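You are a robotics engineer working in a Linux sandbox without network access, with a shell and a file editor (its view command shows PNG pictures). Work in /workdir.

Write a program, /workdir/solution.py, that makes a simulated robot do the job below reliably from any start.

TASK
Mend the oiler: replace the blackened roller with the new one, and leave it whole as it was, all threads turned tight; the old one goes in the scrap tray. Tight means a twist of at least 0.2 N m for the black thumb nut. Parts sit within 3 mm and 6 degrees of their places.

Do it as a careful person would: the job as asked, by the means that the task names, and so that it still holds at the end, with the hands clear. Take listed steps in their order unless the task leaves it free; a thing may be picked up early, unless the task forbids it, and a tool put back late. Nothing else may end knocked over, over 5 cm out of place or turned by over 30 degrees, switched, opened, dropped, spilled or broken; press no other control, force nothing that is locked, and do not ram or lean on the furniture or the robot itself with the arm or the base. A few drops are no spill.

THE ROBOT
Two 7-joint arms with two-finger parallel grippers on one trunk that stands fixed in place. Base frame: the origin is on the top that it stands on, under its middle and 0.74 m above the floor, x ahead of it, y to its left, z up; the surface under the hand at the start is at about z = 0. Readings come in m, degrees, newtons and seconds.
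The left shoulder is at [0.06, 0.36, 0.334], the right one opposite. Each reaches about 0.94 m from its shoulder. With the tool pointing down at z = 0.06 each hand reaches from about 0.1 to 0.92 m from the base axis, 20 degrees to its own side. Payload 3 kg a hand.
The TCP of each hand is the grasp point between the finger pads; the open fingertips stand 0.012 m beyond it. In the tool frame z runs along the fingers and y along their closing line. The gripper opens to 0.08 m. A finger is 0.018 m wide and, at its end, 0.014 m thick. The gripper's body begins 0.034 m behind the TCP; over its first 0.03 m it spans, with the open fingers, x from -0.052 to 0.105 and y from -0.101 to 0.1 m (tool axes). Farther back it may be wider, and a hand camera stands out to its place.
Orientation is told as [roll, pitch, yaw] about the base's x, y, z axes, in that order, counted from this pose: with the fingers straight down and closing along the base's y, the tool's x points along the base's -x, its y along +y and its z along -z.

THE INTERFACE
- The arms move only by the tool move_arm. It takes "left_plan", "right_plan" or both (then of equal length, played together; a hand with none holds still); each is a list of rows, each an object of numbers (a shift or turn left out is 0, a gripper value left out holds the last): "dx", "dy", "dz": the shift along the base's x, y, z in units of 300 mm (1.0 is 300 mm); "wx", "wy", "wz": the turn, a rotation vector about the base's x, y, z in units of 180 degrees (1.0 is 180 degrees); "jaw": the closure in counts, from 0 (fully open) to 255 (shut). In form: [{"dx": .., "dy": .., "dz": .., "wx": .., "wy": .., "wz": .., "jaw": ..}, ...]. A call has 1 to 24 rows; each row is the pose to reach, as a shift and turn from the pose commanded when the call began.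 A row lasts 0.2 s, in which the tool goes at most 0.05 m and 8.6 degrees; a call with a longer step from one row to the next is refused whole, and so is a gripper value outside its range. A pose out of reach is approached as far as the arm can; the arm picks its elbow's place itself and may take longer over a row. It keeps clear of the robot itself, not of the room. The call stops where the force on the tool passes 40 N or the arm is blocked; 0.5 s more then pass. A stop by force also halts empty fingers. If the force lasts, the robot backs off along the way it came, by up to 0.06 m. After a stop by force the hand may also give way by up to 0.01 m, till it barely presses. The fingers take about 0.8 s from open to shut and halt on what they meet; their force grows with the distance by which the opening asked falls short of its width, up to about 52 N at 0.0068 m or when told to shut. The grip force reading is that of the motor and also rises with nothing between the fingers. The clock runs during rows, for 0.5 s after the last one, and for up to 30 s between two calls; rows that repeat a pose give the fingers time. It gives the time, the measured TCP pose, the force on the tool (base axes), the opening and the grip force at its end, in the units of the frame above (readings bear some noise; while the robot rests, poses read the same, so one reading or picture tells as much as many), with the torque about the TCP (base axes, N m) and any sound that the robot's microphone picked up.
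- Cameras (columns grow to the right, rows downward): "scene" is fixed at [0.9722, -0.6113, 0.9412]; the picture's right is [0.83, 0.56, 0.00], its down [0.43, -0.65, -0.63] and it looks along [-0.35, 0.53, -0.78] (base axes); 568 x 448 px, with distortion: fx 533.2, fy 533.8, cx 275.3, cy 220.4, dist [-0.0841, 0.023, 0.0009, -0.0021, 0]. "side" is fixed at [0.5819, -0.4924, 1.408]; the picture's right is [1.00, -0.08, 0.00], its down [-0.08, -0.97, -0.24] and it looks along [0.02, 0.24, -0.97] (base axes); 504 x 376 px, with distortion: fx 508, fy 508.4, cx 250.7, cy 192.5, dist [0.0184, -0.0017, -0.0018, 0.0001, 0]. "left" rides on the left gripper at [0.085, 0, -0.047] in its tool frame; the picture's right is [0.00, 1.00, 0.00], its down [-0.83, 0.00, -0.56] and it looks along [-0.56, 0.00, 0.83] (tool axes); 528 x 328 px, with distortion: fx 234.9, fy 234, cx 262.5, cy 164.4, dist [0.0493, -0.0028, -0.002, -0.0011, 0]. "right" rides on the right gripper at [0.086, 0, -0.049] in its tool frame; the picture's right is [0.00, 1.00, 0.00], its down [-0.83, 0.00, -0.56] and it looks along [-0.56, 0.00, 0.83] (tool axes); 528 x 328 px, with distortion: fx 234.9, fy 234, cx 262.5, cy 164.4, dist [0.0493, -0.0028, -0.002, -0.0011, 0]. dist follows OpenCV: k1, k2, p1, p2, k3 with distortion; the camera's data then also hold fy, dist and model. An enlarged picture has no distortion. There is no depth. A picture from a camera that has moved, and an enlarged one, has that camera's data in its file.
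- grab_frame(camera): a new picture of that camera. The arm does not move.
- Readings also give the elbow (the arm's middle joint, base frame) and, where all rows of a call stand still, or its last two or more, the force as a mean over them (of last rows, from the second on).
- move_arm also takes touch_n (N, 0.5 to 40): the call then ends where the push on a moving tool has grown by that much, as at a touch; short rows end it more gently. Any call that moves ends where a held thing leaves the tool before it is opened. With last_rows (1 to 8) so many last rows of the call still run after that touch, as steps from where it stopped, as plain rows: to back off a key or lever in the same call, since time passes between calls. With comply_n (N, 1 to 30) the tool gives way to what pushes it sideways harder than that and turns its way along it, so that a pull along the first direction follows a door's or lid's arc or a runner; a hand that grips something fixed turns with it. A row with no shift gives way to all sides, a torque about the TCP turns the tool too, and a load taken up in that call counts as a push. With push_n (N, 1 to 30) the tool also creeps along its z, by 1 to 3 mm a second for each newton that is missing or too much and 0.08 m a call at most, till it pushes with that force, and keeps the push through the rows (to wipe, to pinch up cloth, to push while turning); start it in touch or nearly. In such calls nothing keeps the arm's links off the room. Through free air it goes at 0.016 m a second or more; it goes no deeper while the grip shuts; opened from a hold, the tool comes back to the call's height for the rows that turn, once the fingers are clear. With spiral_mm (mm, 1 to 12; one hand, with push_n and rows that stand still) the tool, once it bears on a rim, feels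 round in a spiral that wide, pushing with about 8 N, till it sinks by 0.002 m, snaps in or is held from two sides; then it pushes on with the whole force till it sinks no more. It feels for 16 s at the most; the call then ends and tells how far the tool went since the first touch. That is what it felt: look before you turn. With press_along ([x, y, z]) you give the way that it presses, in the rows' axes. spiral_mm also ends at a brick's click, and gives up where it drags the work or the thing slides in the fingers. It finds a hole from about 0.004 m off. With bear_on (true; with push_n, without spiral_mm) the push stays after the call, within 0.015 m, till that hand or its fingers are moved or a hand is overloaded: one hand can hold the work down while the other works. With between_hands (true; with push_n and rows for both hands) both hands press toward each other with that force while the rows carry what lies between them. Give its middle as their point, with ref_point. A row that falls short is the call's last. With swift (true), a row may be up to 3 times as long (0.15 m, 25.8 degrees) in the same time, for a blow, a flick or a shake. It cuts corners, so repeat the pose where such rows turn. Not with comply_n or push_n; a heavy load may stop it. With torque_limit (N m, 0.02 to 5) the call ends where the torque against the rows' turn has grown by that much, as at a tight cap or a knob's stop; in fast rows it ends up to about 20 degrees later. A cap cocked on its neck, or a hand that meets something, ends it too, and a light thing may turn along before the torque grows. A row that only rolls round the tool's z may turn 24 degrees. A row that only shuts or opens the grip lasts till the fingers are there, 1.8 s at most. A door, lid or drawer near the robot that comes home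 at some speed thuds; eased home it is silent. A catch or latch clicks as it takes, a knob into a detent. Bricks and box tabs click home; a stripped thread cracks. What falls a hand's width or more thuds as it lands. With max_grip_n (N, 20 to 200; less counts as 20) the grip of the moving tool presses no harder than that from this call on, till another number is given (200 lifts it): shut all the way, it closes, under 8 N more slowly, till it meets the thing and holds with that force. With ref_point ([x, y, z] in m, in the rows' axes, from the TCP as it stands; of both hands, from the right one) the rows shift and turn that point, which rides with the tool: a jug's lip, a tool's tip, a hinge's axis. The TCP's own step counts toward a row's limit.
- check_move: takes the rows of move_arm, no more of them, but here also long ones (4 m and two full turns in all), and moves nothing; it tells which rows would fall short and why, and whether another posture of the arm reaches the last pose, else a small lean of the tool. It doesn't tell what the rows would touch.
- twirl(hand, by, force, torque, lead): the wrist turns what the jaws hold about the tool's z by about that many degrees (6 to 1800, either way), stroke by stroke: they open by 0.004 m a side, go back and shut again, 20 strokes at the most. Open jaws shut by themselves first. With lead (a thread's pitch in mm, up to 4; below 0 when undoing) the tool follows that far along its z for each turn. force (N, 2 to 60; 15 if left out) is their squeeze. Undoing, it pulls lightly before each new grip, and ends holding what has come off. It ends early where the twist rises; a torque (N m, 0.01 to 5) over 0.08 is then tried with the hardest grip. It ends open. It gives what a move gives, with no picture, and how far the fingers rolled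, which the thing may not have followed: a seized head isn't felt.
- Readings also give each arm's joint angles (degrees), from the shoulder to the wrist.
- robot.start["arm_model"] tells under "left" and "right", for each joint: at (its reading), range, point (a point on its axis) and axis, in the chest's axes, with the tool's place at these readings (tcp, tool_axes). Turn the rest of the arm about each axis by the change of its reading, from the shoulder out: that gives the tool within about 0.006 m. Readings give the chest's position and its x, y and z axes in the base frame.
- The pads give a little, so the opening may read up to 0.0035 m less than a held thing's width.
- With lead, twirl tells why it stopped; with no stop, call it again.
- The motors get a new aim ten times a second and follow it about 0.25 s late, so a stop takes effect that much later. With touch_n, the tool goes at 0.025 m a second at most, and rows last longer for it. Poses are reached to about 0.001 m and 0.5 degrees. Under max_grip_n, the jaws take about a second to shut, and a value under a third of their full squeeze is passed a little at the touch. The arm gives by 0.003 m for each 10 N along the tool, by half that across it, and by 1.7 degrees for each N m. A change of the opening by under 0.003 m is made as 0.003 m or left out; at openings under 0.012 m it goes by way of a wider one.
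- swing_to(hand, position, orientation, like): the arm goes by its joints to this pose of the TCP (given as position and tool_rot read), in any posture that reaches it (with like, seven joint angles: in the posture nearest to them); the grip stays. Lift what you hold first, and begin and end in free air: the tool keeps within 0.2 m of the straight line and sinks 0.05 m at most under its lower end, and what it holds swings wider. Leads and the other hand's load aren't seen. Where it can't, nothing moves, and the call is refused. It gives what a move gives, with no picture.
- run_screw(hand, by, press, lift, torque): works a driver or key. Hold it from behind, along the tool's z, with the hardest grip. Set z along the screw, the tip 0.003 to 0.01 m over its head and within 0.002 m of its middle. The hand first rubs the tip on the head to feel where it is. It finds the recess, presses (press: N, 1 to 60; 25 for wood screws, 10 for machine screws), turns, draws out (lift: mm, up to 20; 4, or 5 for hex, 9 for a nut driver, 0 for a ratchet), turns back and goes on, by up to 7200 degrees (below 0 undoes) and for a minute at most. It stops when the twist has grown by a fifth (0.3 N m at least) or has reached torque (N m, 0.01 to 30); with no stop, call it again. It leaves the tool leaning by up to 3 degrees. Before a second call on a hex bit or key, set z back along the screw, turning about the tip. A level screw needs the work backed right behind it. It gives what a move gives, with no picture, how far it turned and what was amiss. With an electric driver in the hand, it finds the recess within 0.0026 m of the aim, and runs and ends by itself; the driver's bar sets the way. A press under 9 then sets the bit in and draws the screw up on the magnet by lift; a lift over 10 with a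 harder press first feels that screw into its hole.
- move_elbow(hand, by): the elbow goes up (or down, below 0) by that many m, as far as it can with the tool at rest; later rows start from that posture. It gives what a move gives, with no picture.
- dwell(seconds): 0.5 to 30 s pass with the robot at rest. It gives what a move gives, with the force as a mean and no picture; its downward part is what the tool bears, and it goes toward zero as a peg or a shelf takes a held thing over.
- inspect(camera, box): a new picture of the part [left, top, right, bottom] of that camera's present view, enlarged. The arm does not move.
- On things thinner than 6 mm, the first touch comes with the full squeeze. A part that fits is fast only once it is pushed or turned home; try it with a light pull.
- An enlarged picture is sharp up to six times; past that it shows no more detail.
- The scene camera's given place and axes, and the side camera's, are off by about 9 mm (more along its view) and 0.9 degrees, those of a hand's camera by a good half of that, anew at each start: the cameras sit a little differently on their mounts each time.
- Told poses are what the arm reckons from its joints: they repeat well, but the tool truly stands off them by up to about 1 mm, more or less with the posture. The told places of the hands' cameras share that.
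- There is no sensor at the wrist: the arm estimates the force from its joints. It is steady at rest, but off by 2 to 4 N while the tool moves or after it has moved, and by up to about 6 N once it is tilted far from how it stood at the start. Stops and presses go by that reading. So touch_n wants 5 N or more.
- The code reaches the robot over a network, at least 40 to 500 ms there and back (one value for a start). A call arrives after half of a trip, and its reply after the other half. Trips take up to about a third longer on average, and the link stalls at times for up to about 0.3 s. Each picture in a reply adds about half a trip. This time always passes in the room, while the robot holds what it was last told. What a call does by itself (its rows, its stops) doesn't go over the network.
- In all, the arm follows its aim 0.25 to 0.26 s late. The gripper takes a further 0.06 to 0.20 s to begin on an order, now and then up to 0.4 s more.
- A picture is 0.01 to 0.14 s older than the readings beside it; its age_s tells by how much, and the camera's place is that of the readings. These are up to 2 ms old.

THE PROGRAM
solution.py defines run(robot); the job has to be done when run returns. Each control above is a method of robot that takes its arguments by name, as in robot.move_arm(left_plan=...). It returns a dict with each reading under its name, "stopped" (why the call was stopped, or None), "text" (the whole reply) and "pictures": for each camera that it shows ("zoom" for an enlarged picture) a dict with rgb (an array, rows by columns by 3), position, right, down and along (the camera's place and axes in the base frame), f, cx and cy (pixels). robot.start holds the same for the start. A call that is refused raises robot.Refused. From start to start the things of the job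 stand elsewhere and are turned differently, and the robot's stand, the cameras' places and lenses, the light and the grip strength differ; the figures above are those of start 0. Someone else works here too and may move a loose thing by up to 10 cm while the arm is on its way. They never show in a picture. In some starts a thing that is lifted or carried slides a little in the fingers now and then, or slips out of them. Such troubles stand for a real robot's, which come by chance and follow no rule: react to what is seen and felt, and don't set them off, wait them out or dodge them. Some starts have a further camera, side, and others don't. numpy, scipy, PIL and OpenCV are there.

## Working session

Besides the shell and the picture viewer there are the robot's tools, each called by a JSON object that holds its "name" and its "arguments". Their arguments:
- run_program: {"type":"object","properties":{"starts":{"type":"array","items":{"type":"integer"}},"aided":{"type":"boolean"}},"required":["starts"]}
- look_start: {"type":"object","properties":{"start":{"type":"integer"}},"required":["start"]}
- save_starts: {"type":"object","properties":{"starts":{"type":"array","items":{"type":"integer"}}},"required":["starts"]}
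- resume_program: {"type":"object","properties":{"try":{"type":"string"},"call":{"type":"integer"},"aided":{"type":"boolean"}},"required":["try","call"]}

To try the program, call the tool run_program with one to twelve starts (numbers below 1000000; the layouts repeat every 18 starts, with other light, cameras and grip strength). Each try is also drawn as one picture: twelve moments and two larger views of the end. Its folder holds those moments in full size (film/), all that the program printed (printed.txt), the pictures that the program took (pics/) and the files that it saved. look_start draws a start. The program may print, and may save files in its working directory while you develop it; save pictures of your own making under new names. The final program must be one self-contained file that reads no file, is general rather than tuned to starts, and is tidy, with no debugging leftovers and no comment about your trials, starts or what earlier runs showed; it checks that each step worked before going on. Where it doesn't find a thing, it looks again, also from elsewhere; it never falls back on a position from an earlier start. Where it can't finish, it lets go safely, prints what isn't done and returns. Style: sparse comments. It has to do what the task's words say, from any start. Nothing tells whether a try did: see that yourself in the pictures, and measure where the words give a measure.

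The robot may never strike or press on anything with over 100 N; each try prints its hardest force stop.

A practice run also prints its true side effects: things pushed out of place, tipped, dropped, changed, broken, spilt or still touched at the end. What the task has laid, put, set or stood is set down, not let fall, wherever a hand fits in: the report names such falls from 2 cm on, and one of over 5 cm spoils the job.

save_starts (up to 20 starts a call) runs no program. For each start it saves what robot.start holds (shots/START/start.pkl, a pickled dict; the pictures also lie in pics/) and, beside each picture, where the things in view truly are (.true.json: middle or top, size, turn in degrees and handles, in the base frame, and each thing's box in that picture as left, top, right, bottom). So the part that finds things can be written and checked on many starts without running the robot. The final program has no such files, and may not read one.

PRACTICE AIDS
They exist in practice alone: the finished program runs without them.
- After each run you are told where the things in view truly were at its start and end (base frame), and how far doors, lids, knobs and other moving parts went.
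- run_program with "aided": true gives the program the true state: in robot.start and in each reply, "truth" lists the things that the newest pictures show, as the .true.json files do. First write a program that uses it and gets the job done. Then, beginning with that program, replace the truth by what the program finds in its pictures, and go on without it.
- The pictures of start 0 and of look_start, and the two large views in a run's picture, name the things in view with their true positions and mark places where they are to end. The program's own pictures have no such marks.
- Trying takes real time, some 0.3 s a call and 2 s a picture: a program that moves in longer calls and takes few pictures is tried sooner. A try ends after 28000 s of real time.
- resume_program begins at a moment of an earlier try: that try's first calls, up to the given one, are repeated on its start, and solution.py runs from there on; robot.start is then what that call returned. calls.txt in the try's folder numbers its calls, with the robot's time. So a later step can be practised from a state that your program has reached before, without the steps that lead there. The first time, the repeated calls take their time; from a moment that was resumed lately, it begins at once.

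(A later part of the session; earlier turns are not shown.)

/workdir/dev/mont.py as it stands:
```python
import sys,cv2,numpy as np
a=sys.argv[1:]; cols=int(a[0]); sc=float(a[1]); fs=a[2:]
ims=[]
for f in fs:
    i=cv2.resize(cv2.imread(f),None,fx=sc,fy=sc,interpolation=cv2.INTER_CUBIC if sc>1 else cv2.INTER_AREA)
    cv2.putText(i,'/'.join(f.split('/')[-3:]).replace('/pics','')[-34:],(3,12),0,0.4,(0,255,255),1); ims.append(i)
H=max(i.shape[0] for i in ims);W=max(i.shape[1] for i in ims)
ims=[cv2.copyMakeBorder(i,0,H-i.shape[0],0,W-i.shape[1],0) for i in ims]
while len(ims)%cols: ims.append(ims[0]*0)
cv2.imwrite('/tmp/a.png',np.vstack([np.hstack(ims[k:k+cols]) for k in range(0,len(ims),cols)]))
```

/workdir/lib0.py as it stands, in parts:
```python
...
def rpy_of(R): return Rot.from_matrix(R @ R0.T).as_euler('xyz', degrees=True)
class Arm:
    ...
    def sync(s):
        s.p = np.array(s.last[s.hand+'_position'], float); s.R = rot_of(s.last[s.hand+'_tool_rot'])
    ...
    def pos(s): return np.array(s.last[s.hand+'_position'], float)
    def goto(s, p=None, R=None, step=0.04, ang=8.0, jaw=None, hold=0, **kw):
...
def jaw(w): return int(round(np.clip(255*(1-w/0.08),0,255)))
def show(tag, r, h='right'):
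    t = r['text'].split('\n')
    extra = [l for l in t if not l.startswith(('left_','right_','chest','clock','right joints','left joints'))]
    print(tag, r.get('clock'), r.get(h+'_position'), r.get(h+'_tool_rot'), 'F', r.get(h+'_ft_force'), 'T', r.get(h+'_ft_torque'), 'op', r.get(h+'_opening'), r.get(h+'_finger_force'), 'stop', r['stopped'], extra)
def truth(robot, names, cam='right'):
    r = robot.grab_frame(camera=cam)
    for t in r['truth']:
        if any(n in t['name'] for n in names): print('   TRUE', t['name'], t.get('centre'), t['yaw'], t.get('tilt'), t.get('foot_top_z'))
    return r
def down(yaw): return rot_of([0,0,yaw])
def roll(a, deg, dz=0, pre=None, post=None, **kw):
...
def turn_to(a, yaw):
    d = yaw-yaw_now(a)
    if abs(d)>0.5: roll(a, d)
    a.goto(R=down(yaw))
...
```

```bash
cd /workdir; d=$(ls -d runs/* | tail -1); grep -v '^turn' $d/printed.txt | cut -c1-230; ls $d/pics/*.png | xargs -n1 basename | tr '\n' ' '
```

```text
pull 58.9 [0.5426, -0.1633, 0.1202] [0.2, 0.1, -139.8] F [2.8, 1.1, -8.2] T [0.21, -0.25, 0.08] op 0.0234 50.5 stop None []
pull 68.5 [0.5428, -0.163, 0.1239] [0.1, 0.2, -140.0] F [0.0, 0.4, -1.1] T [0.04, -0.13, -0.14] op 0.0237 51.9 stop None []
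up 69.8 [0.5428, -0.1628, 0.1696] [0.1, 0.2, -140.1] F [0.9, 0.7, 0.2] T [0.24, -0.03, -0.28] op 0.0237 51.3 stop None []
   TRUE black thumb nut [0.543, -0.163, 0.163] -88.0 0 [0.156, 0.17]
   TRUE black thumb nut [0.657, -0.127, 0.107] 0.0 0 [0.1, 0.114]
set 79.0 [0.4002, -0.1599, 0.0182] [0.0, -0.1, 0.0] F [-0.6, 0.8, 0.0] T [0.04, 0.01, 0.17] op 0.0237 51.5 stop stopped in row 4 (right hand): the force on the tool changed by as much as was asked; the commanded pose now lies on t
   TRUE black thumb nut [0.4, -0.163, 0.011] 51.0 0 [0.004, 0.018]
   TRUE black thumb nut [0.657, -0.127, 0.107] 0.0 0 [0.1, 0.114]
pull 139.3 [0.6566, -0.127, 0.1207] [0.0, 0.2, -140.0] F [1.6, 0.4, -6.2] T [0.1, 0.02, -0.04] op 0.0237 51.2 stop None []
pull 148.9 [0.6567, -0.1275, 0.1238] [0.0, 0.2, -139.9] F [0.2, 0.1, -1.5] T [0.13, -0.05, 0.0] op 0.0238 44.2 stop None []
up 150.2 [0.6563, -0.1272, 0.1697] [0.0, 0.1, -139.9] F [-0.2, 0.0, -0.9] T [0.06, 0.05, -0.12] op 0.0238 43.1 stop None []
   TRUE black thumb nut [0.4, -0.163, 0.011] 51.0 0 [0.004, 0.018]
   TRUE black thumb nut [0.657, -0.127, 0.163] -83.0 0 [0.156, 0.17]
set 160.2 [0.3495, -0.1603, 0.0181] [0.1, 0.2, 0.0] F [0.7, -0.7, -1.7] T [0.17, 0.05, 0.04] op 0.024 43.8 stop stopped in row 4 (right hand): the force on the tool changed by as much as was asked; the commanded pose now lies on t
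   TRUE black thumb nut [0.4, -0.163, 0.011] 51.0 0 [0.004, 0.018]
   TRUE black thumb nut [0.349, -0.161, 0.011] 57.0 0 [0.004, 0.018]
grip 171.3 [0.5999, -0.1446, 0.1237] [0.1, -0.2, 89.9] F [-0.3, -0.1, -1.0] T [0.12, 0.04, -0.02] op 0.0277 51.9 stop None []
lift 173.6 [0.6001, -0.1456, 0.1516] [0.1, -0.1, 89.9] F [0.2, -1.3, -3.7] T [0.17, -0.02, -0.05] op 0.0277 52.4 stop None []
   TRUE oiler bridge [0.6, -0.146, 0.143] 0.0 0 [0.12, 0.166]
set 182.3 [0.3356, -0.0997, 0.0359] [-0.2, -0.1, 90.0] F [0.4, -0.8, -3.1] T [0.04, 0.09, -0.05] op 0.0277 52.1 stop stopped in row 5 (right hand): the force on the tool changed by as much as was asked; the commanded pose now lies
   TRUE oiler bridge [0.336, -0.1, 0.027] 0.0 0 [0.004, 0.05]
   TRUE red wick bar [0.6, -0.145, 0.082] 0.0 0 [0.074, 0.09]
grip 194.5 [0.5995, -0.1449, 0.0874] [0.2, -0.2, -0.1] F [0.3, -0.2, 0.5] T [0.04, 0.0, 0.19] op 0.0234 51.8 stop None []
lift 196.2 [0.5992, -0.1451, 0.1293] [0.1, -0.1, -0.1] F [0.2, 0.1, -1.8] T [-0.11, -0.06, -0.2] op 0.0234 51.3 stop None []
   TRUE red wick bar [0.6, -0.145, 0.124] 0.0 0 [0.116, 0.131]
set 204.5 [0.335, -0.0349, 0.0171] [-0.1, -0.1, -0.1] F [0.6, -0.2, 0.6] T [0.21, 0.03, 0.02] op 0.0234 52.1 stop stopped in row 5 (right hand): the force on the tool changed by as much as was asked; the commanded pose now lies on
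   TRUE red wick bar [0.335, -0.035, 0.012] 0.0 0 [0.004, 0.019]
grip 213.8 [0.5911, -0.145, 0.0626] [-0.1, -0.1, 0.0] F [0.2, -0.4, -1.5] T [0.08, 0.13, 0.1] op 0.029 52.4 stop None []
lift 216.0 [0.5918, -0.1453, 0.1247] [-0.1, -0.1, 0.0] F [-0.6, 0.2, -2.4] T [0.07, 0.01, -0.07] op 0.029 52.1 stop None []
   TRUE yellow upper roller [0.601, -0.145, 0.122] 0.0 0 [0.107, 0.137]
set 224.0 [0.3261, 0.0097, 0.022] [0.1, 0.1, 0.2] F [-0.2, -0.5, -0.2] T [0.18, 0.03, 0.22] op 0.029 52.1 stop stopped in row 5 (right hand): the force on the tool changed by as much as was asked; the commanded pose now lies on th
   TRUE yellow upper roller [0.336, 0.017, 0.019] 0.0 0 [0.004, 0.034]
deep 233.3 [0.5923, -0.1453, 0.0342] [0.1, 0.1, 0.1] F [0.7, -0.2, -0.2] T [0.14, 0.1, 0.01] op 0.0499 0.1 stop None []
grip 235.3 [0.5921, -0.1453, 0.0344] [0.1, 0.2, 0.2] F [0.3, -0.3, -1.0] T [0.05, 0.02, 0.07] op 0.0291 52.1 stop None []
lift 238.0 [0.5921, -0.1452, 0.1253] [0.1, 0.2, 0.1] F [1.2, 0.9, -2.5] T [-0.04, -0.03, -0.06] op 0.0291 51.7 stop None []
   TRUE blackened roller [0.6, -0.145, 0.121] 0.0 0 [0.106, 0.136]
set 245.8 [0.4503, -0.2997, 0.0192] [0.1, 0.2, 0.2] F [-0.6, 0.2, 0.4] T [-0.02, -0.21, 0.02] op 0.0291 52.2 stop stopped in row 4 (right hand): the force on the tool changed by as much as was asked; the commanded pose now lies on
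   TRUE blackened roller [0.458, -0.3, 0.015] 0.0 0 [0.0, 0.03]
000_left.png 000_right.png 000_scene.png 000_side.png 034_right.png 044_right.png 077_right.png 086_right.png 092_right.png 094_right.png 096_right.png 106_right.png 108_right.png 111_right.png 113_right.png 117_right.png 126_right.png 129_right.png 132_right.png 141_right.png 146_right.png 147_zoom.png 150_right.png 159_right.png 160_zoom.png 163_right.png 164_zoom.png 167_right.png 168_zoom.png 173_right.png 174_zoom.png 178_right.png 179_zoom.png 183_right.png 184_zoom.png 
```

```bash
cd /workdir; d=runs/006_start0/pics; python3 dev/mont.py 3 1.05 $d/{092,094,096,106,108,111,113,117,126,129,132,141,146}_right.png $d/147_zoom.png $d/160_zoom.png; cp /tmp/a.png /tmp/b.png; python3 dev/mont.py 2 1.6 $d/{164,168,174,179,184}_zoom.png $d/163_right.png
```

```text
(no output)
```

View /tmp/b.png

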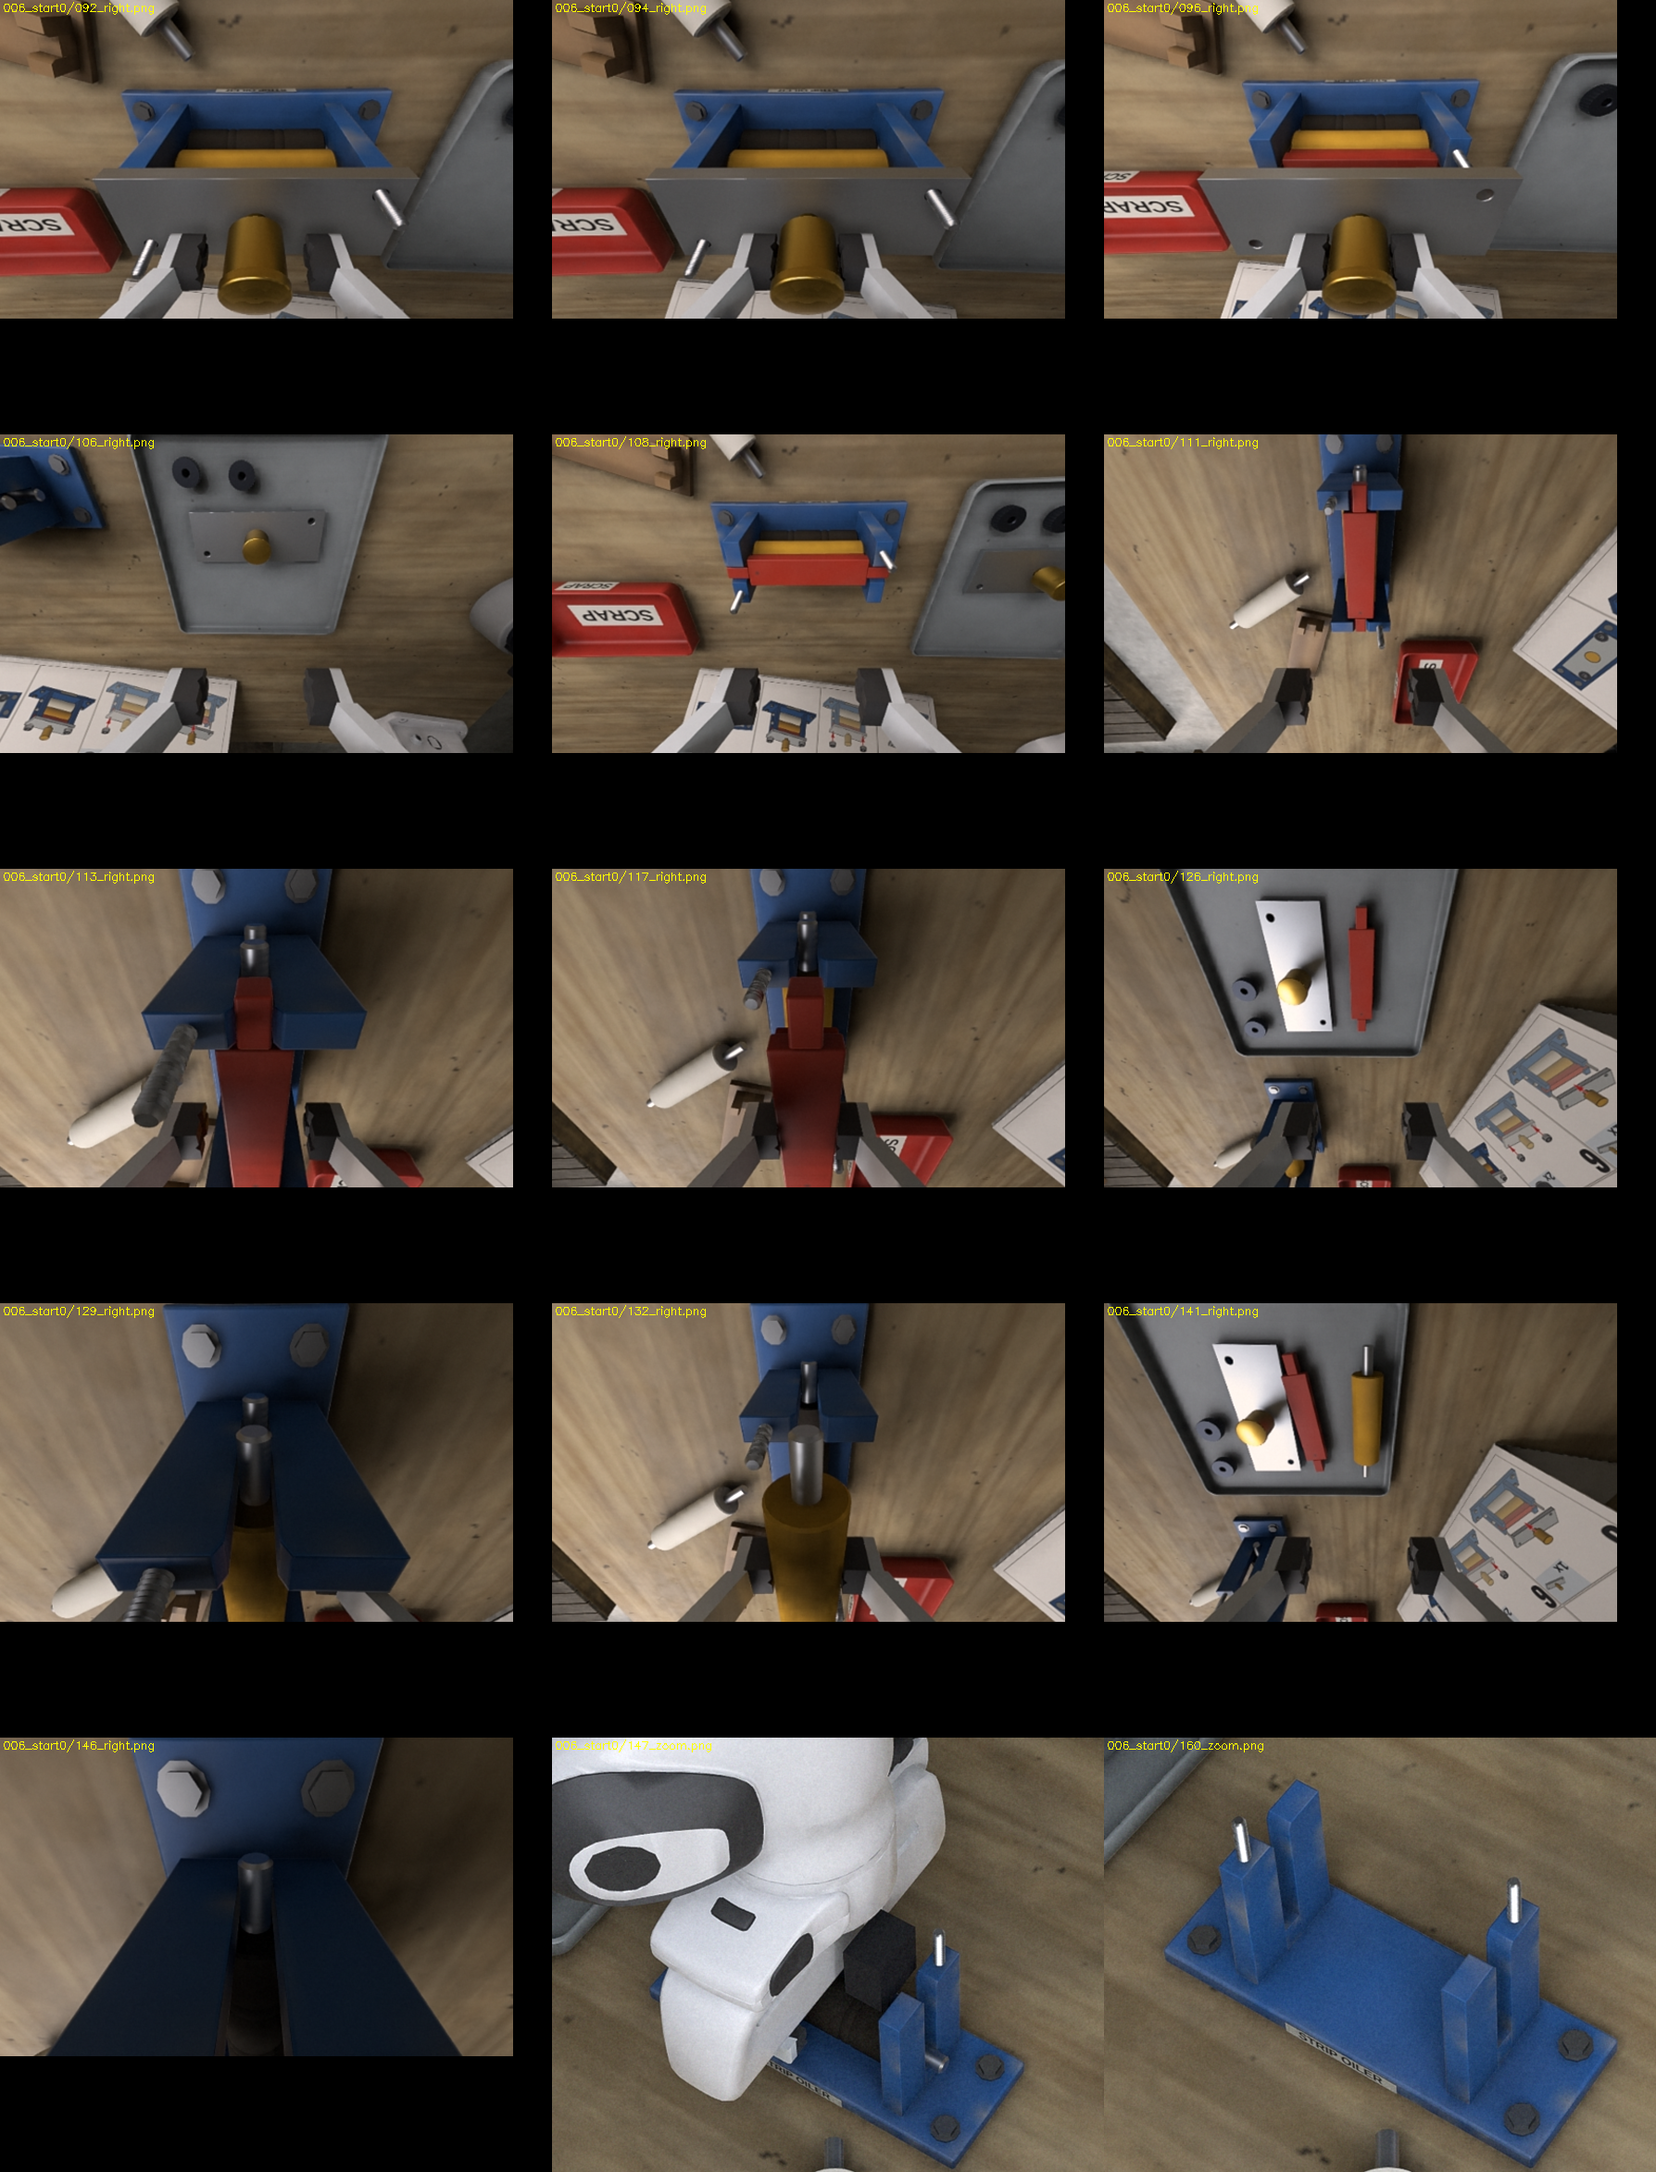

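View /tmp/a.png

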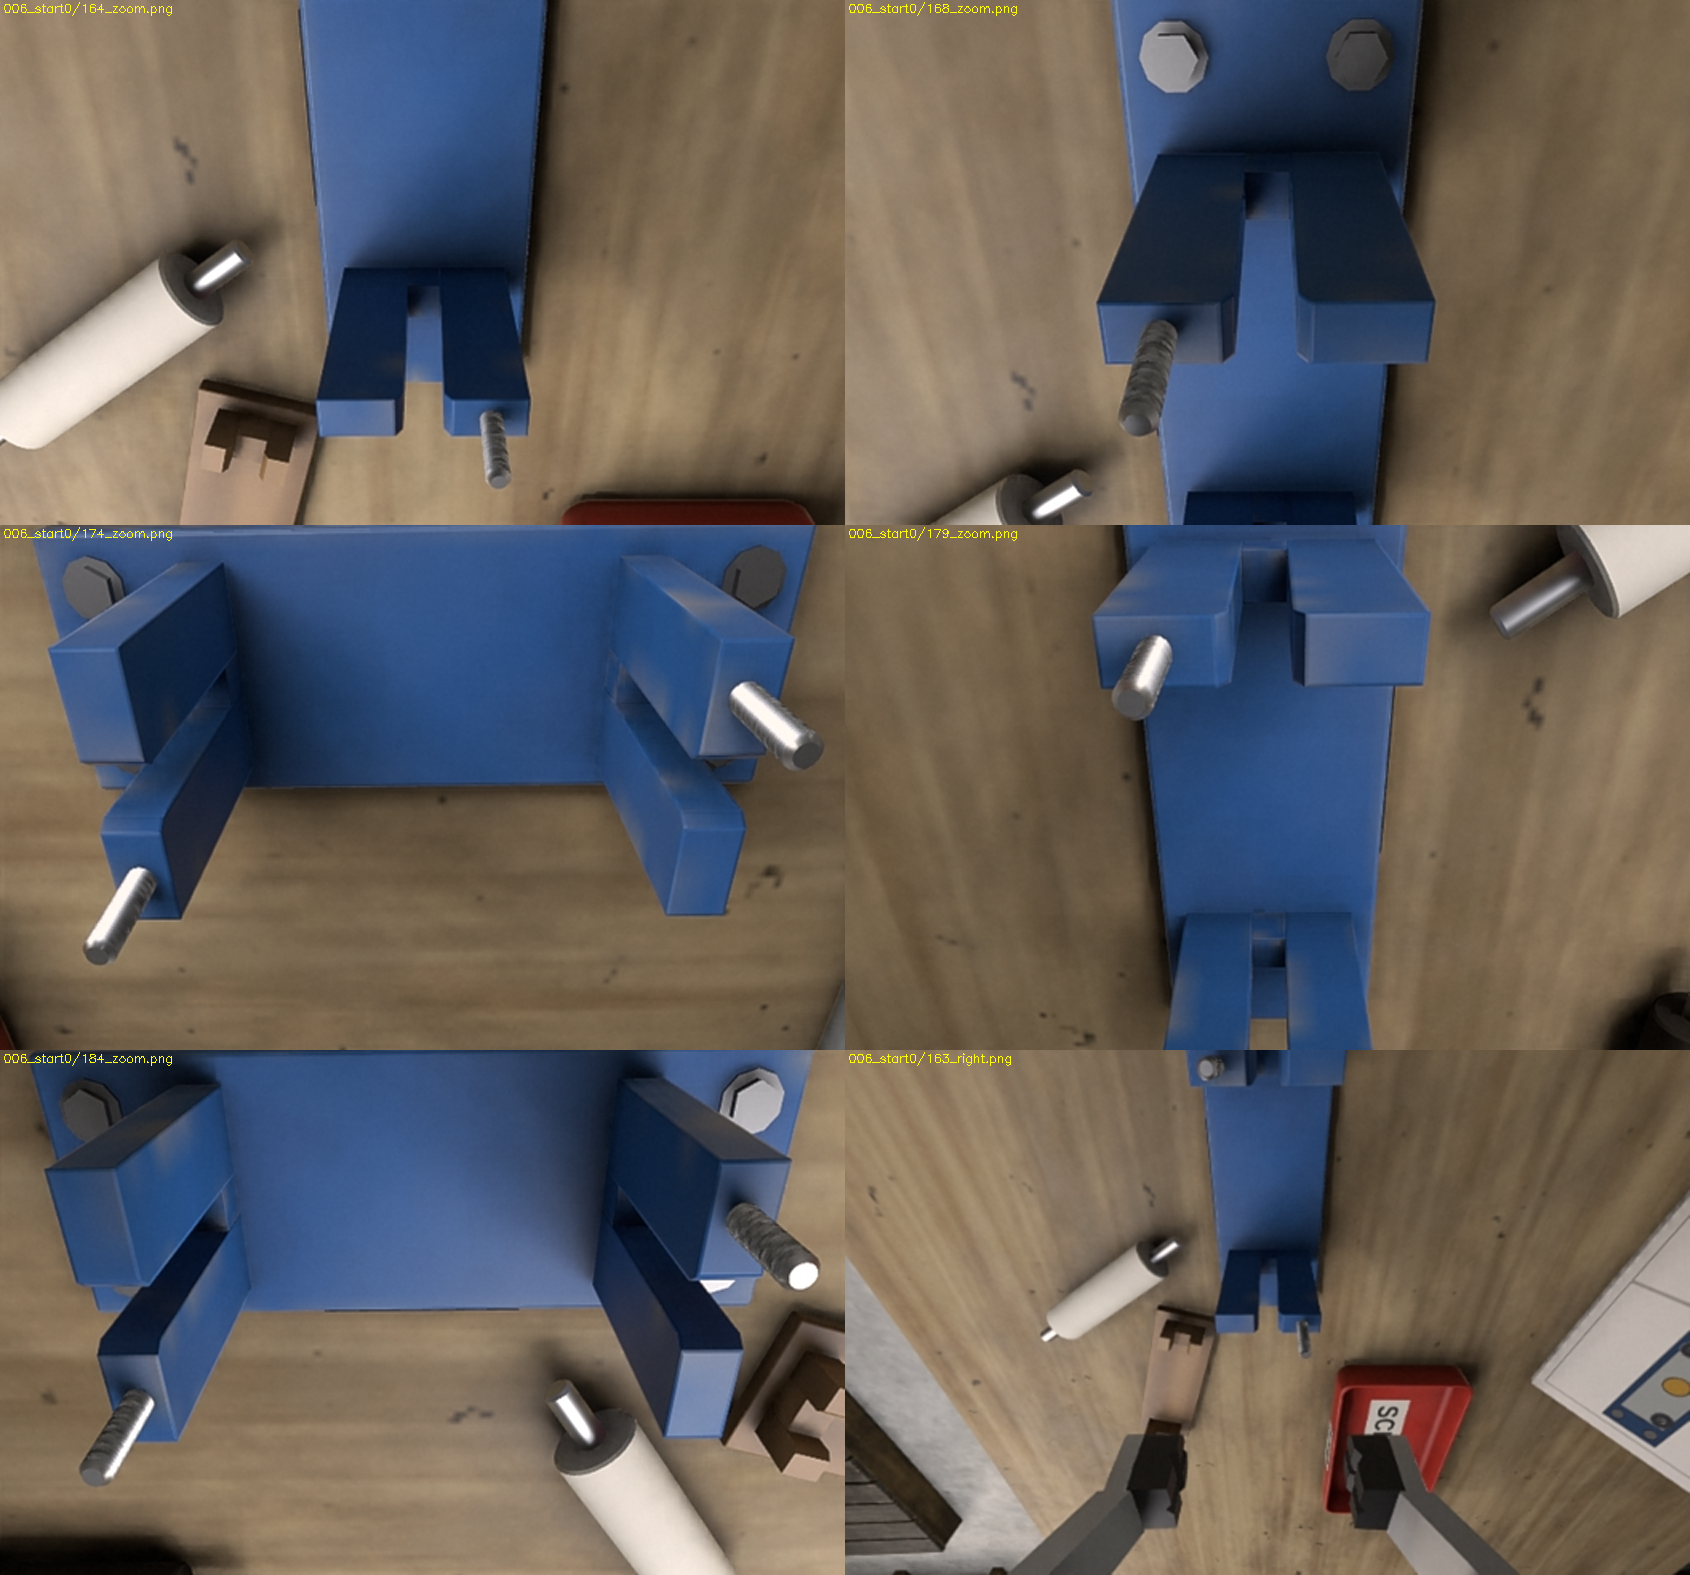

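```bash
cd /workdir; sed -i "s/'stop', r\['stopped'\], extra)/'stop', (r['stopped'] or '')[:75], [e[:80] for e in extra if not e.startswith('stopped')])/" lib0.py; cat >> lib0.py <<'EOF'
def undo(robot, a, N):
    a.goto([*N,0.17], jaw=jaw(0.036)); turn_to(a,-85)
    a.goto([*N,0.1145], step=0.02)
    for k in range(10):
        roll(a, 305, dz=0.00085, pre=jaw(0.016))
        if k>=6:
            p=a.p.copy(); z=a.pos[2]
            a.goto(p+[0,0,0.003], hold=1)
            if a.pos[2]-z>0.0012: break
            a.goto(p)
        roll(a, -305, pre=jaw(0.033))
    a.goto([*a.p[:2],0.17], step=0.02)
def put(a, xy, z, yaw, w, h=0.19):
    turn_to(a,yaw)
    a.goto([*xy,h]); a.goto([*xy,z+0.008])
    a.goto([*xy,z-0.006], step=0.003, touch_n=6)
    a.goto(jaw=jaw(w)); a.goto([*xy,h])
def find(robot, name, near, cam='right'):
    r = robot.grab_frame(camera=cam)
    t = min((t for t in r['truth'] if name in t['name'] and 'centre' in t), key=lambda t: np.hypot(*(np.array(t['centre'][:2])-near)))
    print('   FOUND', t['name'], t['centre'], t['yaw'], t['tilt'])
    return np.array(t['centre']), t['yaw']
EOF
cp lib0.py dev/; cat lib0.py > solution.py; cat >> solution.py <<'EOF'
def take(robot,a,name,near,yaw0,off,z,w):
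    a.goto([*near,0.19]); 
    c,yaw=find(robot,name,near)
    yaw = yaw0 if 'nut' in name else yaw0+((yaw+90)%180-90)
    turn_to(a,yaw); G=c[:2]+off*a.R[:2,0]
    a.goto([*G,0.1],jaw=jaw(w)); robot.grab_frame(camera='right'); a.goto([*G,z]); show('grip '+name,a.goto(jaw=jaw(0.01))); a.goto([*G,0.19]); robot.grab_frame(camera='right')
def insert(robot,a,name,G,yaw,z0,z1,w):
    a.goto([*G,0.19]); turn_to(a,yaw); a.goto([*G,z0]); truth(robot,[name])
    show('insert '+name,a.goto([*G,z1-0.004],step=0.005,touch_n=7)); truth(robot,[name])
    a.goto(jaw=jaw(w)); a.goto([*G,0.19]); truth(robot,[name])
def run(robot):
    a = Arm(robot, 'right')
    O=np.array([0.6,-0.145]); N=[O+[-0.057,-0.018],O+[0.057,0.018]]
    undo(robot,a,N[0]); put(a,[0.36,-0.26],0.014,0,0.04)
    undo(robot,a,N[1]); put(a,[0.33,-0.33],0.014,0,0.04)
    a.goto([*O,0.19], jaw=jaw(0.045)); turn_to(a,90)
    a.goto([*O,0.124]); a.goto(jaw=jaw(0.01)); a.goto([*O,0.152],step=0.005)
    a.goto([*O,0.2]); put(a,[0.335,-0.07],0.036,90,0.045,h=0.2)
    a.goto([*O,0.2]); turn_to(a,0)
    a.goto([*O,0.088], jaw=jaw(0.045)); a.goto(jaw=jaw(0.01)); a.goto([*O,0.13],step=0.01)
    a.goto([*O,0.19]); put(a,[0.5,-0.36],0.013,0,0.04)
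    G=O+[-0.008,0]
    a.goto([*G,0.19]); a.goto([*G,0.063], jaw=jaw(0.05)); a.goto(jaw=jaw(0.01)); a.goto([*G,0.125],step=0.01)
    a.goto([*G,0.19]); put(a,[0.492,-0.28],0.018,0,0.045)
    a.goto([*G,0.19], jaw=jaw(0.05)); a.goto([*G,0.034],step=0.02); a.goto(jaw=jaw(0.01)); a.goto([*G,0.125],step=0.01)
    a.goto([*G,0.19]); put(a,[0.68,-0.39],0.018,0,0.045)
    take(robot,a,'new roller',np.array([0.684,-0.265]),0,0.008,0.018,0.046)
    insert(robot,a,'new roller',G,0,0.11,0.033,0.045)
    take(robot,a,'yellow',np.array([0.5,-0.28]),0,0.008,0.018,0.046)
    insert(robot,a,'yellow',G,0,0.11,0.063,0.045)
    take(robot,a,'wick',np.array([0.5,-0.36]),0,0,0.014,0.04)
    insert(robot,a,'wick',O,0,0.11,0.088,0.04)
    take(robot,a,'bridge',np.array([0.335,-0.07]),90,0,0.036,0.045)
    insert(robot,a,'bridge',O,90,0.156,0.124,0.045)
    take(robot,a,'nut',np.array([0.36,-0.26]),0,0,0.0145,0.04)
    a.goto([*N[0],0.19]); turn_to(a,220); a.goto([*N[0],0.138]); truth(robot,['nut'])
    show('on',a.goto([*N[0],0.116],step=0.003,touch_n=6)); truth(robot,['nut'])
    for k in range(12):
        r=roll(a,-305,dz=-0.00085,pre=jaw(0.022),torque_limit=0.25); show('turn',r); truth(robot,['nut'])
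        if r['stopped']: break
        roll(a,305,pre=jaw(0.033))
    show('rest',robot.dwell(seconds=0.5))
    show('open',a.goto(jaw=jaw(0.033)))
EOF
```

```text
(no output)
```

{"name": "run_program", "arguments": {"starts": [0], "aided": true}}

```text
start 0: the program ran to its end; ended at 362 s after 204 calls; force stops 0; side effects: none; picture: runs/007_start0/film.png
truly, at the start (base frame, m): new roller middle [0.684, -0.265, 0.015], turned -55.0 degrees; yellow upper roller middle [0.6, -0.145, 0.06], turned 0.0 degrees; oiler bridge middle [0.6, -0.145, 0.115], turned 0.0 degrees; black thumb nut middle [0.543, -0.163, 0.107], turned 0.0 degrees; black thumb nut middle [0.657, -0.127, 0.107], turned 0.0 degrees; blackened roller middle [0.6, -0.145, 0.03], turned 0.0 degrees; scrap tray top [0.865, -0.03, 0.004], turned 0.0 degrees; oiler leaflet middle [0.597, 0.222, 0.133], turned -11.0 degrees; wooden roller rest middle [0.782, -0.231, 0.016], turned -16.0 degrees
truly, at the end (base frame, m): new roller middle [0.599, -0.145, 0.03], turned 0.0 degrees; yellow upper roller middle [0.601, -0.145, 0.06], turned 0.0 degrees; oiler bridge middle [0.601, -0.145, 0.115], turned 0.0 degrees; black thumb nut middle [0.543, -0.163, 0.113], turned 161.0 degrees; black thumb nut middle [0.329, -0.329, 0.007], turned 58.0 degrees; blackened roller middle [0.688, -0.39, 0.015], turned 0.0 degrees; scrap tray top [0.865, -0.03, 0.004], turned 0.0 degrees; grey parts tray middle [0.335, -0.075, 0.008], turned 0.0 degrees; wooden roller rest middle [0.776, -0.236, 0.016], turned -16.0 degrees; oiler leaflet middle [0.597, 0.222, 0.133], turned -11.0 degrees; scrap tray middle [0.865, -0.03, 0.015], turned 0.0 degrees
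 as much as []
   TRUE yellow upper roller [0.601, -0.145, 0.06] 0.0 0 [0.045, 0.075]
   TRUE yellow upper roller [0.6, -0.145, 0.06] 0.0 0 [0.045, 0.075]
   FOUND red wick bar [0.501, -0.36, 0.008] 0.0 0
grip wick 295.1 [0.5005, -0.3603, 0.0139] [-0.1, -0.1, -0.1] F [0.9, -0.4, 0.6] T [0.05, 0.21, 0.1] op 0.0234 52.3 stop  []
   TRUE red wick bar [0.6, -0.146, 0.103] 0.0 0 [0.096, 0.111]
insert wick 305.1 [0.5997, -0.1454, 0.0884] [-0.1, -0.1, -0.1] F [1.0, 0.7, 0.8] T [-0.02, 0.09, 0.28] op 0.0234 52.3 stop stopped in row 6 (right hand): the force on the tool changed by as much as  []
   TRUE red wick bar [0.601, -0.145, 0.082] 0.0 0 [0.075, 0.09]
   TRUE red wick bar [0.601, -0.145, 0.082] 0.0 0 [0.074, 0.09]
   FOUND oiler bridge [0.335, -0.07, 0.027] 0.0 0
grip bridge 318.2 [0.3349, -0.0702, 0.0359] [0.0, 0.1, 90.2] F [0.9, 0.6, -0.7] T [0.07, 0.13, 0.03] op 0.0278 52.0 stop  []
   TRUE oiler bridge [0.6, -0.145, 0.147] 0.0 0 [0.124, 0.171]
insert bridge 327.5 [0.6003, -0.145, 0.124] [0.0, 0.1, 90.2] F [-0.1, 0.6, -3.1] T [0.11, 0.07, 0.03] op 0.0277 51.9 stop stopped in row 8 (right hand): the force on the tool changed by as much as  []
   TRUE oiler bridge [0.601, -0.145, 0.115] 0.0 0 [0.092, 0.138]
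   TRUE oiler bridge [0.601, -0.145, 0.115] 0.0 0 [0.092, 0.138]
   FOUND black thumb nut [0.36, -0.26, 0.007] 45.0 0
grip nut 341.0 [0.3594, -0.2598, 0.0145] [0.2, 0.1, 0.0] F [0.3, 0.0, 0.3] T [0.01, -0.1, 0.04] op 0.0234 52.5 stop  []
   TRUE black thumb nut [0.542, -0.164, 0.128] -95.0 0 [0.121, 0.135]
   TRUE black thumb nut [0.329, -0.329, 0.007] 58.0 0 [0.0, 0.014]
on 355.1 [0.5431, -0.1628, 0.123] [0.0, 0.1, -140.1] F [0.1, -0.2, -1.4] T [0.08, -0.09, 0.0] op 0.0234 52.3 stop stopped in row 7 (right hand): the force on the tool changed by as much as  []
   TRUE black thumb nut [0.543, -0.163, 0.113] -95.0 0 [0.106, 0.12]
   TRUE black thumb nut [0.329, -0.329, 0.007] 58.0 0 [0.0, 0.014]
turn 358.1 [0.543, -0.1631, 0.1227] [0.0, -0.1, 116.4] F [0.7, 0.2, -0.6] T [-0.01, 0.11, 0.09] op 0.0237 22.9 stop stopped in row 6 (right hand): the torque grew by the amount asked; the com []
   TRUE black thumb nut [0.543, -0.163, 0.113] 161.0 0 [0.106, 0.12]
   TRUE black thumb nut [0.329, -0.329, 0.007] 58.0 0 [0.0, 0.014]
rest 359.8 [0.543, -0.1631, 0.1227] [0.0, -0.1, 116.3] F [0.5, -0.2, -0.5] T [-0.01, 0.1, 0.09] op 0.0237 22.8 stop  []
open 361.5 [0.543, -0.1631, 0.1227] [0.0, -0.1, 116.3] F [0.4, -0.2, -0.8] T [0.02, 0.06, 0.07] op 0.0326 0.1 stop  []
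```

```bash
cd /workdir; d=$(ls -d runs/* | tail -1); grep -v '0.33, -0.3' $d/printed.txt | cut -c1-230 | head -48; tail -32 $d/calls.txt | tr '\n' ';'
```

```text
   FOUND new roller [0.684, -0.265, 0.015] -55.0 0
grip new roller 251.3 [0.6797, -0.2586, 0.0195] [0.8, 0.4, -55.0] F [1.5, 1.0, 3.9] T [0.17, 0.04, 0.1] op 0.0291 52.4 stop  []
   TRUE new roller [0.599, -0.145, 0.105] 0.0 1 [0.09, 0.12]
insert new roller 263.4 [0.5915, -0.1444, 0.0346] [0.3, 0.3, 0.0] F [0.4, 0.7, -1.6] T [-0.07, 0.14, -0.05] op 0.0291 51.6 stop stopped in row 17 (right hand): the force on the tool changed by as much as []
   TRUE new roller [0.599, -0.145, 0.03] 0.0 0 [0.015, 0.045]
   TRUE new roller [0.599, -0.145, 0.03] 0.0 0 [0.015, 0.045]
   FOUND yellow upper roller [0.501, -0.28, 0.015] 0.0 0
grip yellow 273.9 [0.4925, -0.2809, 0.0176] [-0.2, 0.1, 0.0] F [-0.2, 0.4, -0.3] T [0.05, 0.07, 0.07] op 0.029 51.7 stop  []
   TRUE yellow upper roller [0.6, -0.146, 0.107] 0.0 0 [0.092, 0.122]
insert yellow 283.7 [0.5924, -0.1454, 0.0624] [-0.1, -0.1, -0.1] F [1.2, 0.6, -0.5] T [0.07, -0.01, 0.12] op 0.029 52.2 stop stopped in row 11 (right hand): the force on the tool changed by as much as []
   TRUE yellow upper roller [0.601, -0.145, 0.06] 0.0 0 [0.045, 0.075]
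   TRUE yellow upper roller [0.6, -0.145, 0.06] 0.0 0 [0.045, 0.075]
   FOUND red wick bar [0.501, -0.36, 0.008] 0.0 0
grip wick 295.1 [0.5005, -0.3603, 0.0139] [-0.1, -0.1, -0.1] F [0.9, -0.4, 0.6] T [0.05, 0.21, 0.1] op 0.0234 52.3 stop  []
   TRUE red wick bar [0.6, -0.146, 0.103] 0.0 0 [0.096, 0.111]
insert wick 305.1 [0.5997, -0.1454, 0.0884] [-0.1, -0.1, -0.1] F [1.0, 0.7, 0.8] T [-0.02, 0.09, 0.28] op 0.0234 52.3 stop stopped in row 6 (right hand): the force on the tool changed by as much as  []
   TRUE red wick bar [0.601, -0.145, 0.082] 0.0 0 [0.075, 0.09]
   TRUE red wick bar [0.601, -0.145, 0.082] 0.0 0 [0.074, 0.09]
   FOUND oiler bridge [0.335, -0.07, 0.027] 0.0 0
grip bridge 318.2 [0.3349, -0.0702, 0.0359] [0.0, 0.1, 90.2] F [0.9, 0.6, -0.7] T [0.07, 0.13, 0.03] op 0.0278 52.0 stop  []
   TRUE oiler bridge [0.6, -0.145, 0.147] 0.0 0 [0.124, 0.171]
insert bridge 327.5 [0.6003, -0.145, 0.124] [0.0, 0.1, 90.2] F [-0.1, 0.6, -3.1] T [0.11, 0.07, 0.03] op 0.0277 51.9 stop stopped in row 8 (right hand): the force on the tool changed by as much as  []
   TRUE oiler bridge [0.601, -0.145, 0.115] 0.0 0 [0.092, 0.138]
   TRUE oiler bridge [0.601, -0.145, 0.115] 0.0 0 [0.092, 0.138]
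   FOUND black thumb nut [0.36, -0.26, 0.007] 45.0 0
grip nut 341.0 [0.3594, -0.2598, 0.0145] [0.2, 0.1, 0.0] F [0.3, 0.0, 0.3] T [0.01, -0.1, 0.04] op 0.0234 52.5 stop  []
   TRUE black thumb nut [0.542, -0.164, 0.128] -95.0 0 [0.121, 0.135]
   TRUE black thumb nut [0.329, -0.329, 0.007] 58.0 0 [0.0, 0.014]
on 355.1 [0.5431, -0.1628, 0.123] [0.0, 0.1, -140.1] F [0.1, -0.2, -1.4] T [0.08, -0.09, 0.0] op 0.0234 52.3 stop stopped in row 7 (right hand): the force on the tool changed by as much as  []
   TRUE black thumb nut [0.543, -0.163, 0.113] -95.0 0 [0.106, 0.12]
   TRUE black thumb nut [0.329, -0.329, 0.007] 58.0 0 [0.0, 0.014]
turn 358.1 [0.543, -0.1631, 0.1227] [0.0, -0.1, 116.4] F [0.7, 0.2, -0.6] T [-0.01, 0.11, 0.09] op 0.0237 22.9 stop stopped in row 6 (right hand): the torque grew by the amount asked; the com []
   TRUE black thumb nut [0.543, -0.163, 0.113] 161.0 0 [0.106, 0.12]
   TRUE black thumb nut [0.329, -0.329, 0.007] 58.0 0 [0.0, 0.014]
rest 359.8 [0.543, -0.1631, 0.1227] [0.0, -0.1, 116.3] F [0.5, -0.2, -0.5] T [-0.01, 0.1, 0.09] op 0.0237 22.8 stop  []
open 361.5 [0.543, -0.1631, 0.1227] [0.0, -0.1, 116.3] F [0.4, -0.2, -0.8] T [0.02, 0.06, 0.07] op 0.0326 0.1 stop  []
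173 320.2 s move_arm;174 320.4 s grab_frame;175 322.7 s move_arm;176 323.7 s move_arm;177 324.6 s move_arm;178 324.8 s grab_frame;179 327.5 s move_arm;180 327.7 s grab_frame;181 329.0 s move_arm;182 330.3 s move_arm;183 330.5 s grab_frame;184 333.0 s move_arm;185 333.3 s grab_frame;186 334.9 s move_arm;187 335.9 s move_arm;188 337.3 s move_arm;189 337.5 s grab_frame;190 339.7 s move_arm;191 341.0 s move_arm;192 344.7 s move_arm;193 344.9 s grab_frame;194 347.7 s move_arm;195 350.5 s move_arm;196 351.4 s move_arm;197 352.6 s move_arm;198 352.8 s grab_frame;199 355.1 s move_arm;200 355.3 s grab_frame;201 358.1 s move_arm;202 358.4 s grab_frame;203 359.8 s dwell;204 361.5 s move_arm;
```

```bash
cd /workdir; cat lib0.py > solution.py; cat >> solution.py <<'EOF'
def nut(robot):
    r = robot.grab_frame(camera='right')
    print('   NUT', [(t['centre'],t['yaw'],t['tilt']) for t in r['truth'] if 'nut' in t['name'] and t['centre'][2]>0.05])
def run(robot):
    a = Arm(robot, 'right')
    a.goto([0.543,-0.163,0.1205],down(116.3))
    roll(a,104)
    for k in range(9):
        r=roll(a,-305,dz=-0.00085,pre=jaw(0.022)); show('turn',r); nut(robot)
        show('back',roll(a,305,pre=jaw(0.033)))
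    show('grip',a.goto(jaw=jaw(0.022)))
    for k in range(4):
        show('slow',a.goto(R=Rot.from_euler('z',-6,degrees=True).as_matrix()@a.R, ang=2)); 
    nut(robot)
    show('open',a.goto(jaw=jaw(0.033)))
    for tq in (0.3,0.5):
        r = robot.twirl(hand='right', by=90, force=20, torque=tq, lead=1.0); a.last=r; a.sync(); print(r['text'][-330:]); show('twirl',r); nut(robot)
    a.goto(R=down(rpy_of(a.R)[2]))
    show('grip',a.goto(jaw=255))
    for k in range(12):
        show('hard',a.goto(R=Rot.from_euler('z',-4,degrees=True).as_matrix()@a.R, ang=2)); 
        if k%3==2: nut(robot)
    show('open',a.goto(jaw=jaw(0.033)))
    a.goto(a.p+[0,0,0.05]); nut(robot)
EOF
```

```text
(no output)
```

{"name": "resume_program", "arguments": {"try": "007_start0", "call": 204, "aided": true}}

```text
start 0: the program ran to its end; ended at 487 s after 61 calls; force stops 0; side effects: none; picture: runs/008_start0/film.png
truly, at the start (base frame, m): new roller middle [0.684, -0.265, 0.015], turned -55.0 degrees; yellow upper roller middle [0.6, -0.145, 0.06], turned 0.0 degrees; oiler bridge middle [0.6, -0.145, 0.115], turned 0.0 degrees; black thumb nut middle [0.543, -0.163, 0.107], turned 0.0 degrees; black thumb nut middle [0.657, -0.127, 0.107], turned 0.0 degrees; blackened roller middle [0.6, -0.145, 0.03], turned 0.0 degrees; scrap tray top [0.865, -0.03, 0.004], turned 0.0 degrees; oiler leaflet middle [0.597, 0.222, 0.133], turned -11.0 degrees; wooden roller rest middle [0.782, -0.231, 0.016], turned -16.0 degrees
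truly, at the end (base frame, m): new roller middle [0.599, -0.145, 0.03], turned 0.0 degrees; yellow upper roller middle [0.601, -0.145, 0.06], turned 0.0 degrees; red wick bar middle [0.601, -0.145, 0.082], turned 0.0 degrees; oiler bridge middle [0.601, -0.145, 0.115], turned 0.0 degrees; black thumb nut middle [0.543, -0.163, 0.107], turned -111.0 degrees; black thumb nut middle [0.329, -0.329, 0.007], turned 58.0 degrees; blackened roller middle [0.688, -0.39, 0.015], turned 0.0 degrees; scrap tray top [0.865, -0.03, 0.004], turned 0.0 degrees; grey parts tray middle [0.335, -0.075, 0.008], turned 0.0 degrees; wooden roller rest middle [0.776, -0.236, 0.016], turned -16.0 degrees; oiler leaflet middle [0.597, 0.222, 0.133], turned -11.0 degrees; scrap tray middle [0.865, -0.03, 0.015], turned 0.0 degrees
 ['fingers rolled: 90.0', 'strokes: 2']
   NUT [([0.543, -0.163, 0.107], -99.0, 0)]
-0.94]
right_ft_torque: [-0.11, 0.06, 0.09]
right_opening: 0.0382
right_finger_force: 0.1
right_joint angles: [-87.9, -46.6, 110.6, 128.3, 60.8, 51.3, -33.8]
right_elbow: [0.1279, -0.1079, 0.5301]
chest position: [0.0, -0.0001, 0.334]
chest axes: [[1.0, 0.0, 0.0], [0.0, 1.0, 0.0], [0.0, 0.0, 1.0]]
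fingers rolled: 90.0
strokes: 2
twirl 464.6 [0.543, -0.1626, 0.1139] [0.0, 0.1, 16.4] F [0.7, 0.6, -1.0] T [-0.11, 0.06, 0.09] op 0.0382 0.1 stop  ['fingers rolled: 90.0', 'strokes: 2']
   NUT [([0.543, -0.163, 0.107], -99.0, 0)]
grip 467.2 [0.543, -0.1629, 0.1139] [0.0, 0.1, 16.4] F [1.1, -0.7, -0.4] T [-0.02, 0.3, 0.05] op 0.0238 51.9 stop  []
hard 468.4 [0.5431, -0.1629, 0.1141] [0.0, 0.0, 12.6] F [1.0, -0.8, -0.6] T [0.3, 0.2, -0.08] op 0.0237 51.5 stop  []
hard 469.7 [0.5431, -0.1629, 0.1142] [0.0, 0.1, 8.6] F [0.8, 0.1, -0.1] T [-0.08, -0.02, -0.04] op 0.0235 52.0 stop  []
hard 471.0 [0.5432, -0.1629, 0.1142] [0.0, 0.0, 5.0] F [1.1, -2.5, 2.1] T [0.04, -0.16, 0.37] op 0.0234 51.4 stop  []
   NUT [([0.543, -0.163, 0.107], -100.0, 0)]
hard 472.7 [0.543, -0.163, 0.1142] [0.0, 0.0, 1.3] F [0.1, -0.9, 0.0] T [0.16, 0.01, 0.38] op 0.0234 52.7 stop  []
hard 474.0 [0.5431, -0.163, 0.1142] [0.0, 0.0, -2.7] F [0.1, -0.8, 1.7] T [0.25, 0.03, 0.47] op 0.0234 52.2 stop  []
hard 475.4 [0.5432, -0.163, 0.1142] [-0.1, -0.2, -6.4] F [0.8, -2.2, 2.1] T [0.16, 0.04, 0.43] op 0.0235 51.9 stop  []
   NUT [([0.543, -0.163, 0.107], -108.0, 0)]
hard 477.1 [0.5431, -0.163, 0.1143] [0.0, -0.2, -10.8] F [0.0, -4.1, 2.4] T [0.23, -0.12, 0.42] op 0.0235 51.9 stop  []
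hard 478.5 [0.543, -0.163, 0.1143] [0.0, -0.3, -14.7] F [2.0, -0.8, 1.3] T [0.09, 0.16, 0.28] op 0.0238 52.2 stop  []
hard 479.8 [0.5428, -0.1629, 0.1143] [0.0, -0.3, -18.7] F [-0.2, -1.4, 3.5] T [0.3, 0.03, 0.33] op 0.0238 52.5 stop  []
   NUT [([0.543, -0.163, 0.107], -110.0, 0)]
hard 481.5 [0.5428, -0.1629, 0.1143] [0.0, -0.3, -22.9] F [0.0, -0.2, 2.3] T [0.0, -0.01, 0.43] op 0.0238 51.8 stop  []
hard 482.9 [0.5429, -0.1629, 0.1143] [0.0, -0.3, -27.5] F [-1.2, -1.1, 1.4] T [0.34, -0.22, 0.01] op 0.0237 51.6 stop  []
hard 484.2 [0.543, -0.163, 0.1143] [0.0, 0.0, -31.5] F [0.5, -0.1, 2.4] T [0.11, -0.05, 0.06] op 0.0235 52.5 stop  []
   NUT [([0.543, -0.163, 0.107], -111.0, 0)]
open 485.7 [0.5428, -0.1629, 0.1139] [0.0, 0.0, -31.6] F [0.2, 0.0, -0.1] T [0.08, -0.23, 0.04] op 0.0334 0.1 stop  []
   NUT [([0.543, -0.163, 0.107], -111.0, 0)]
```

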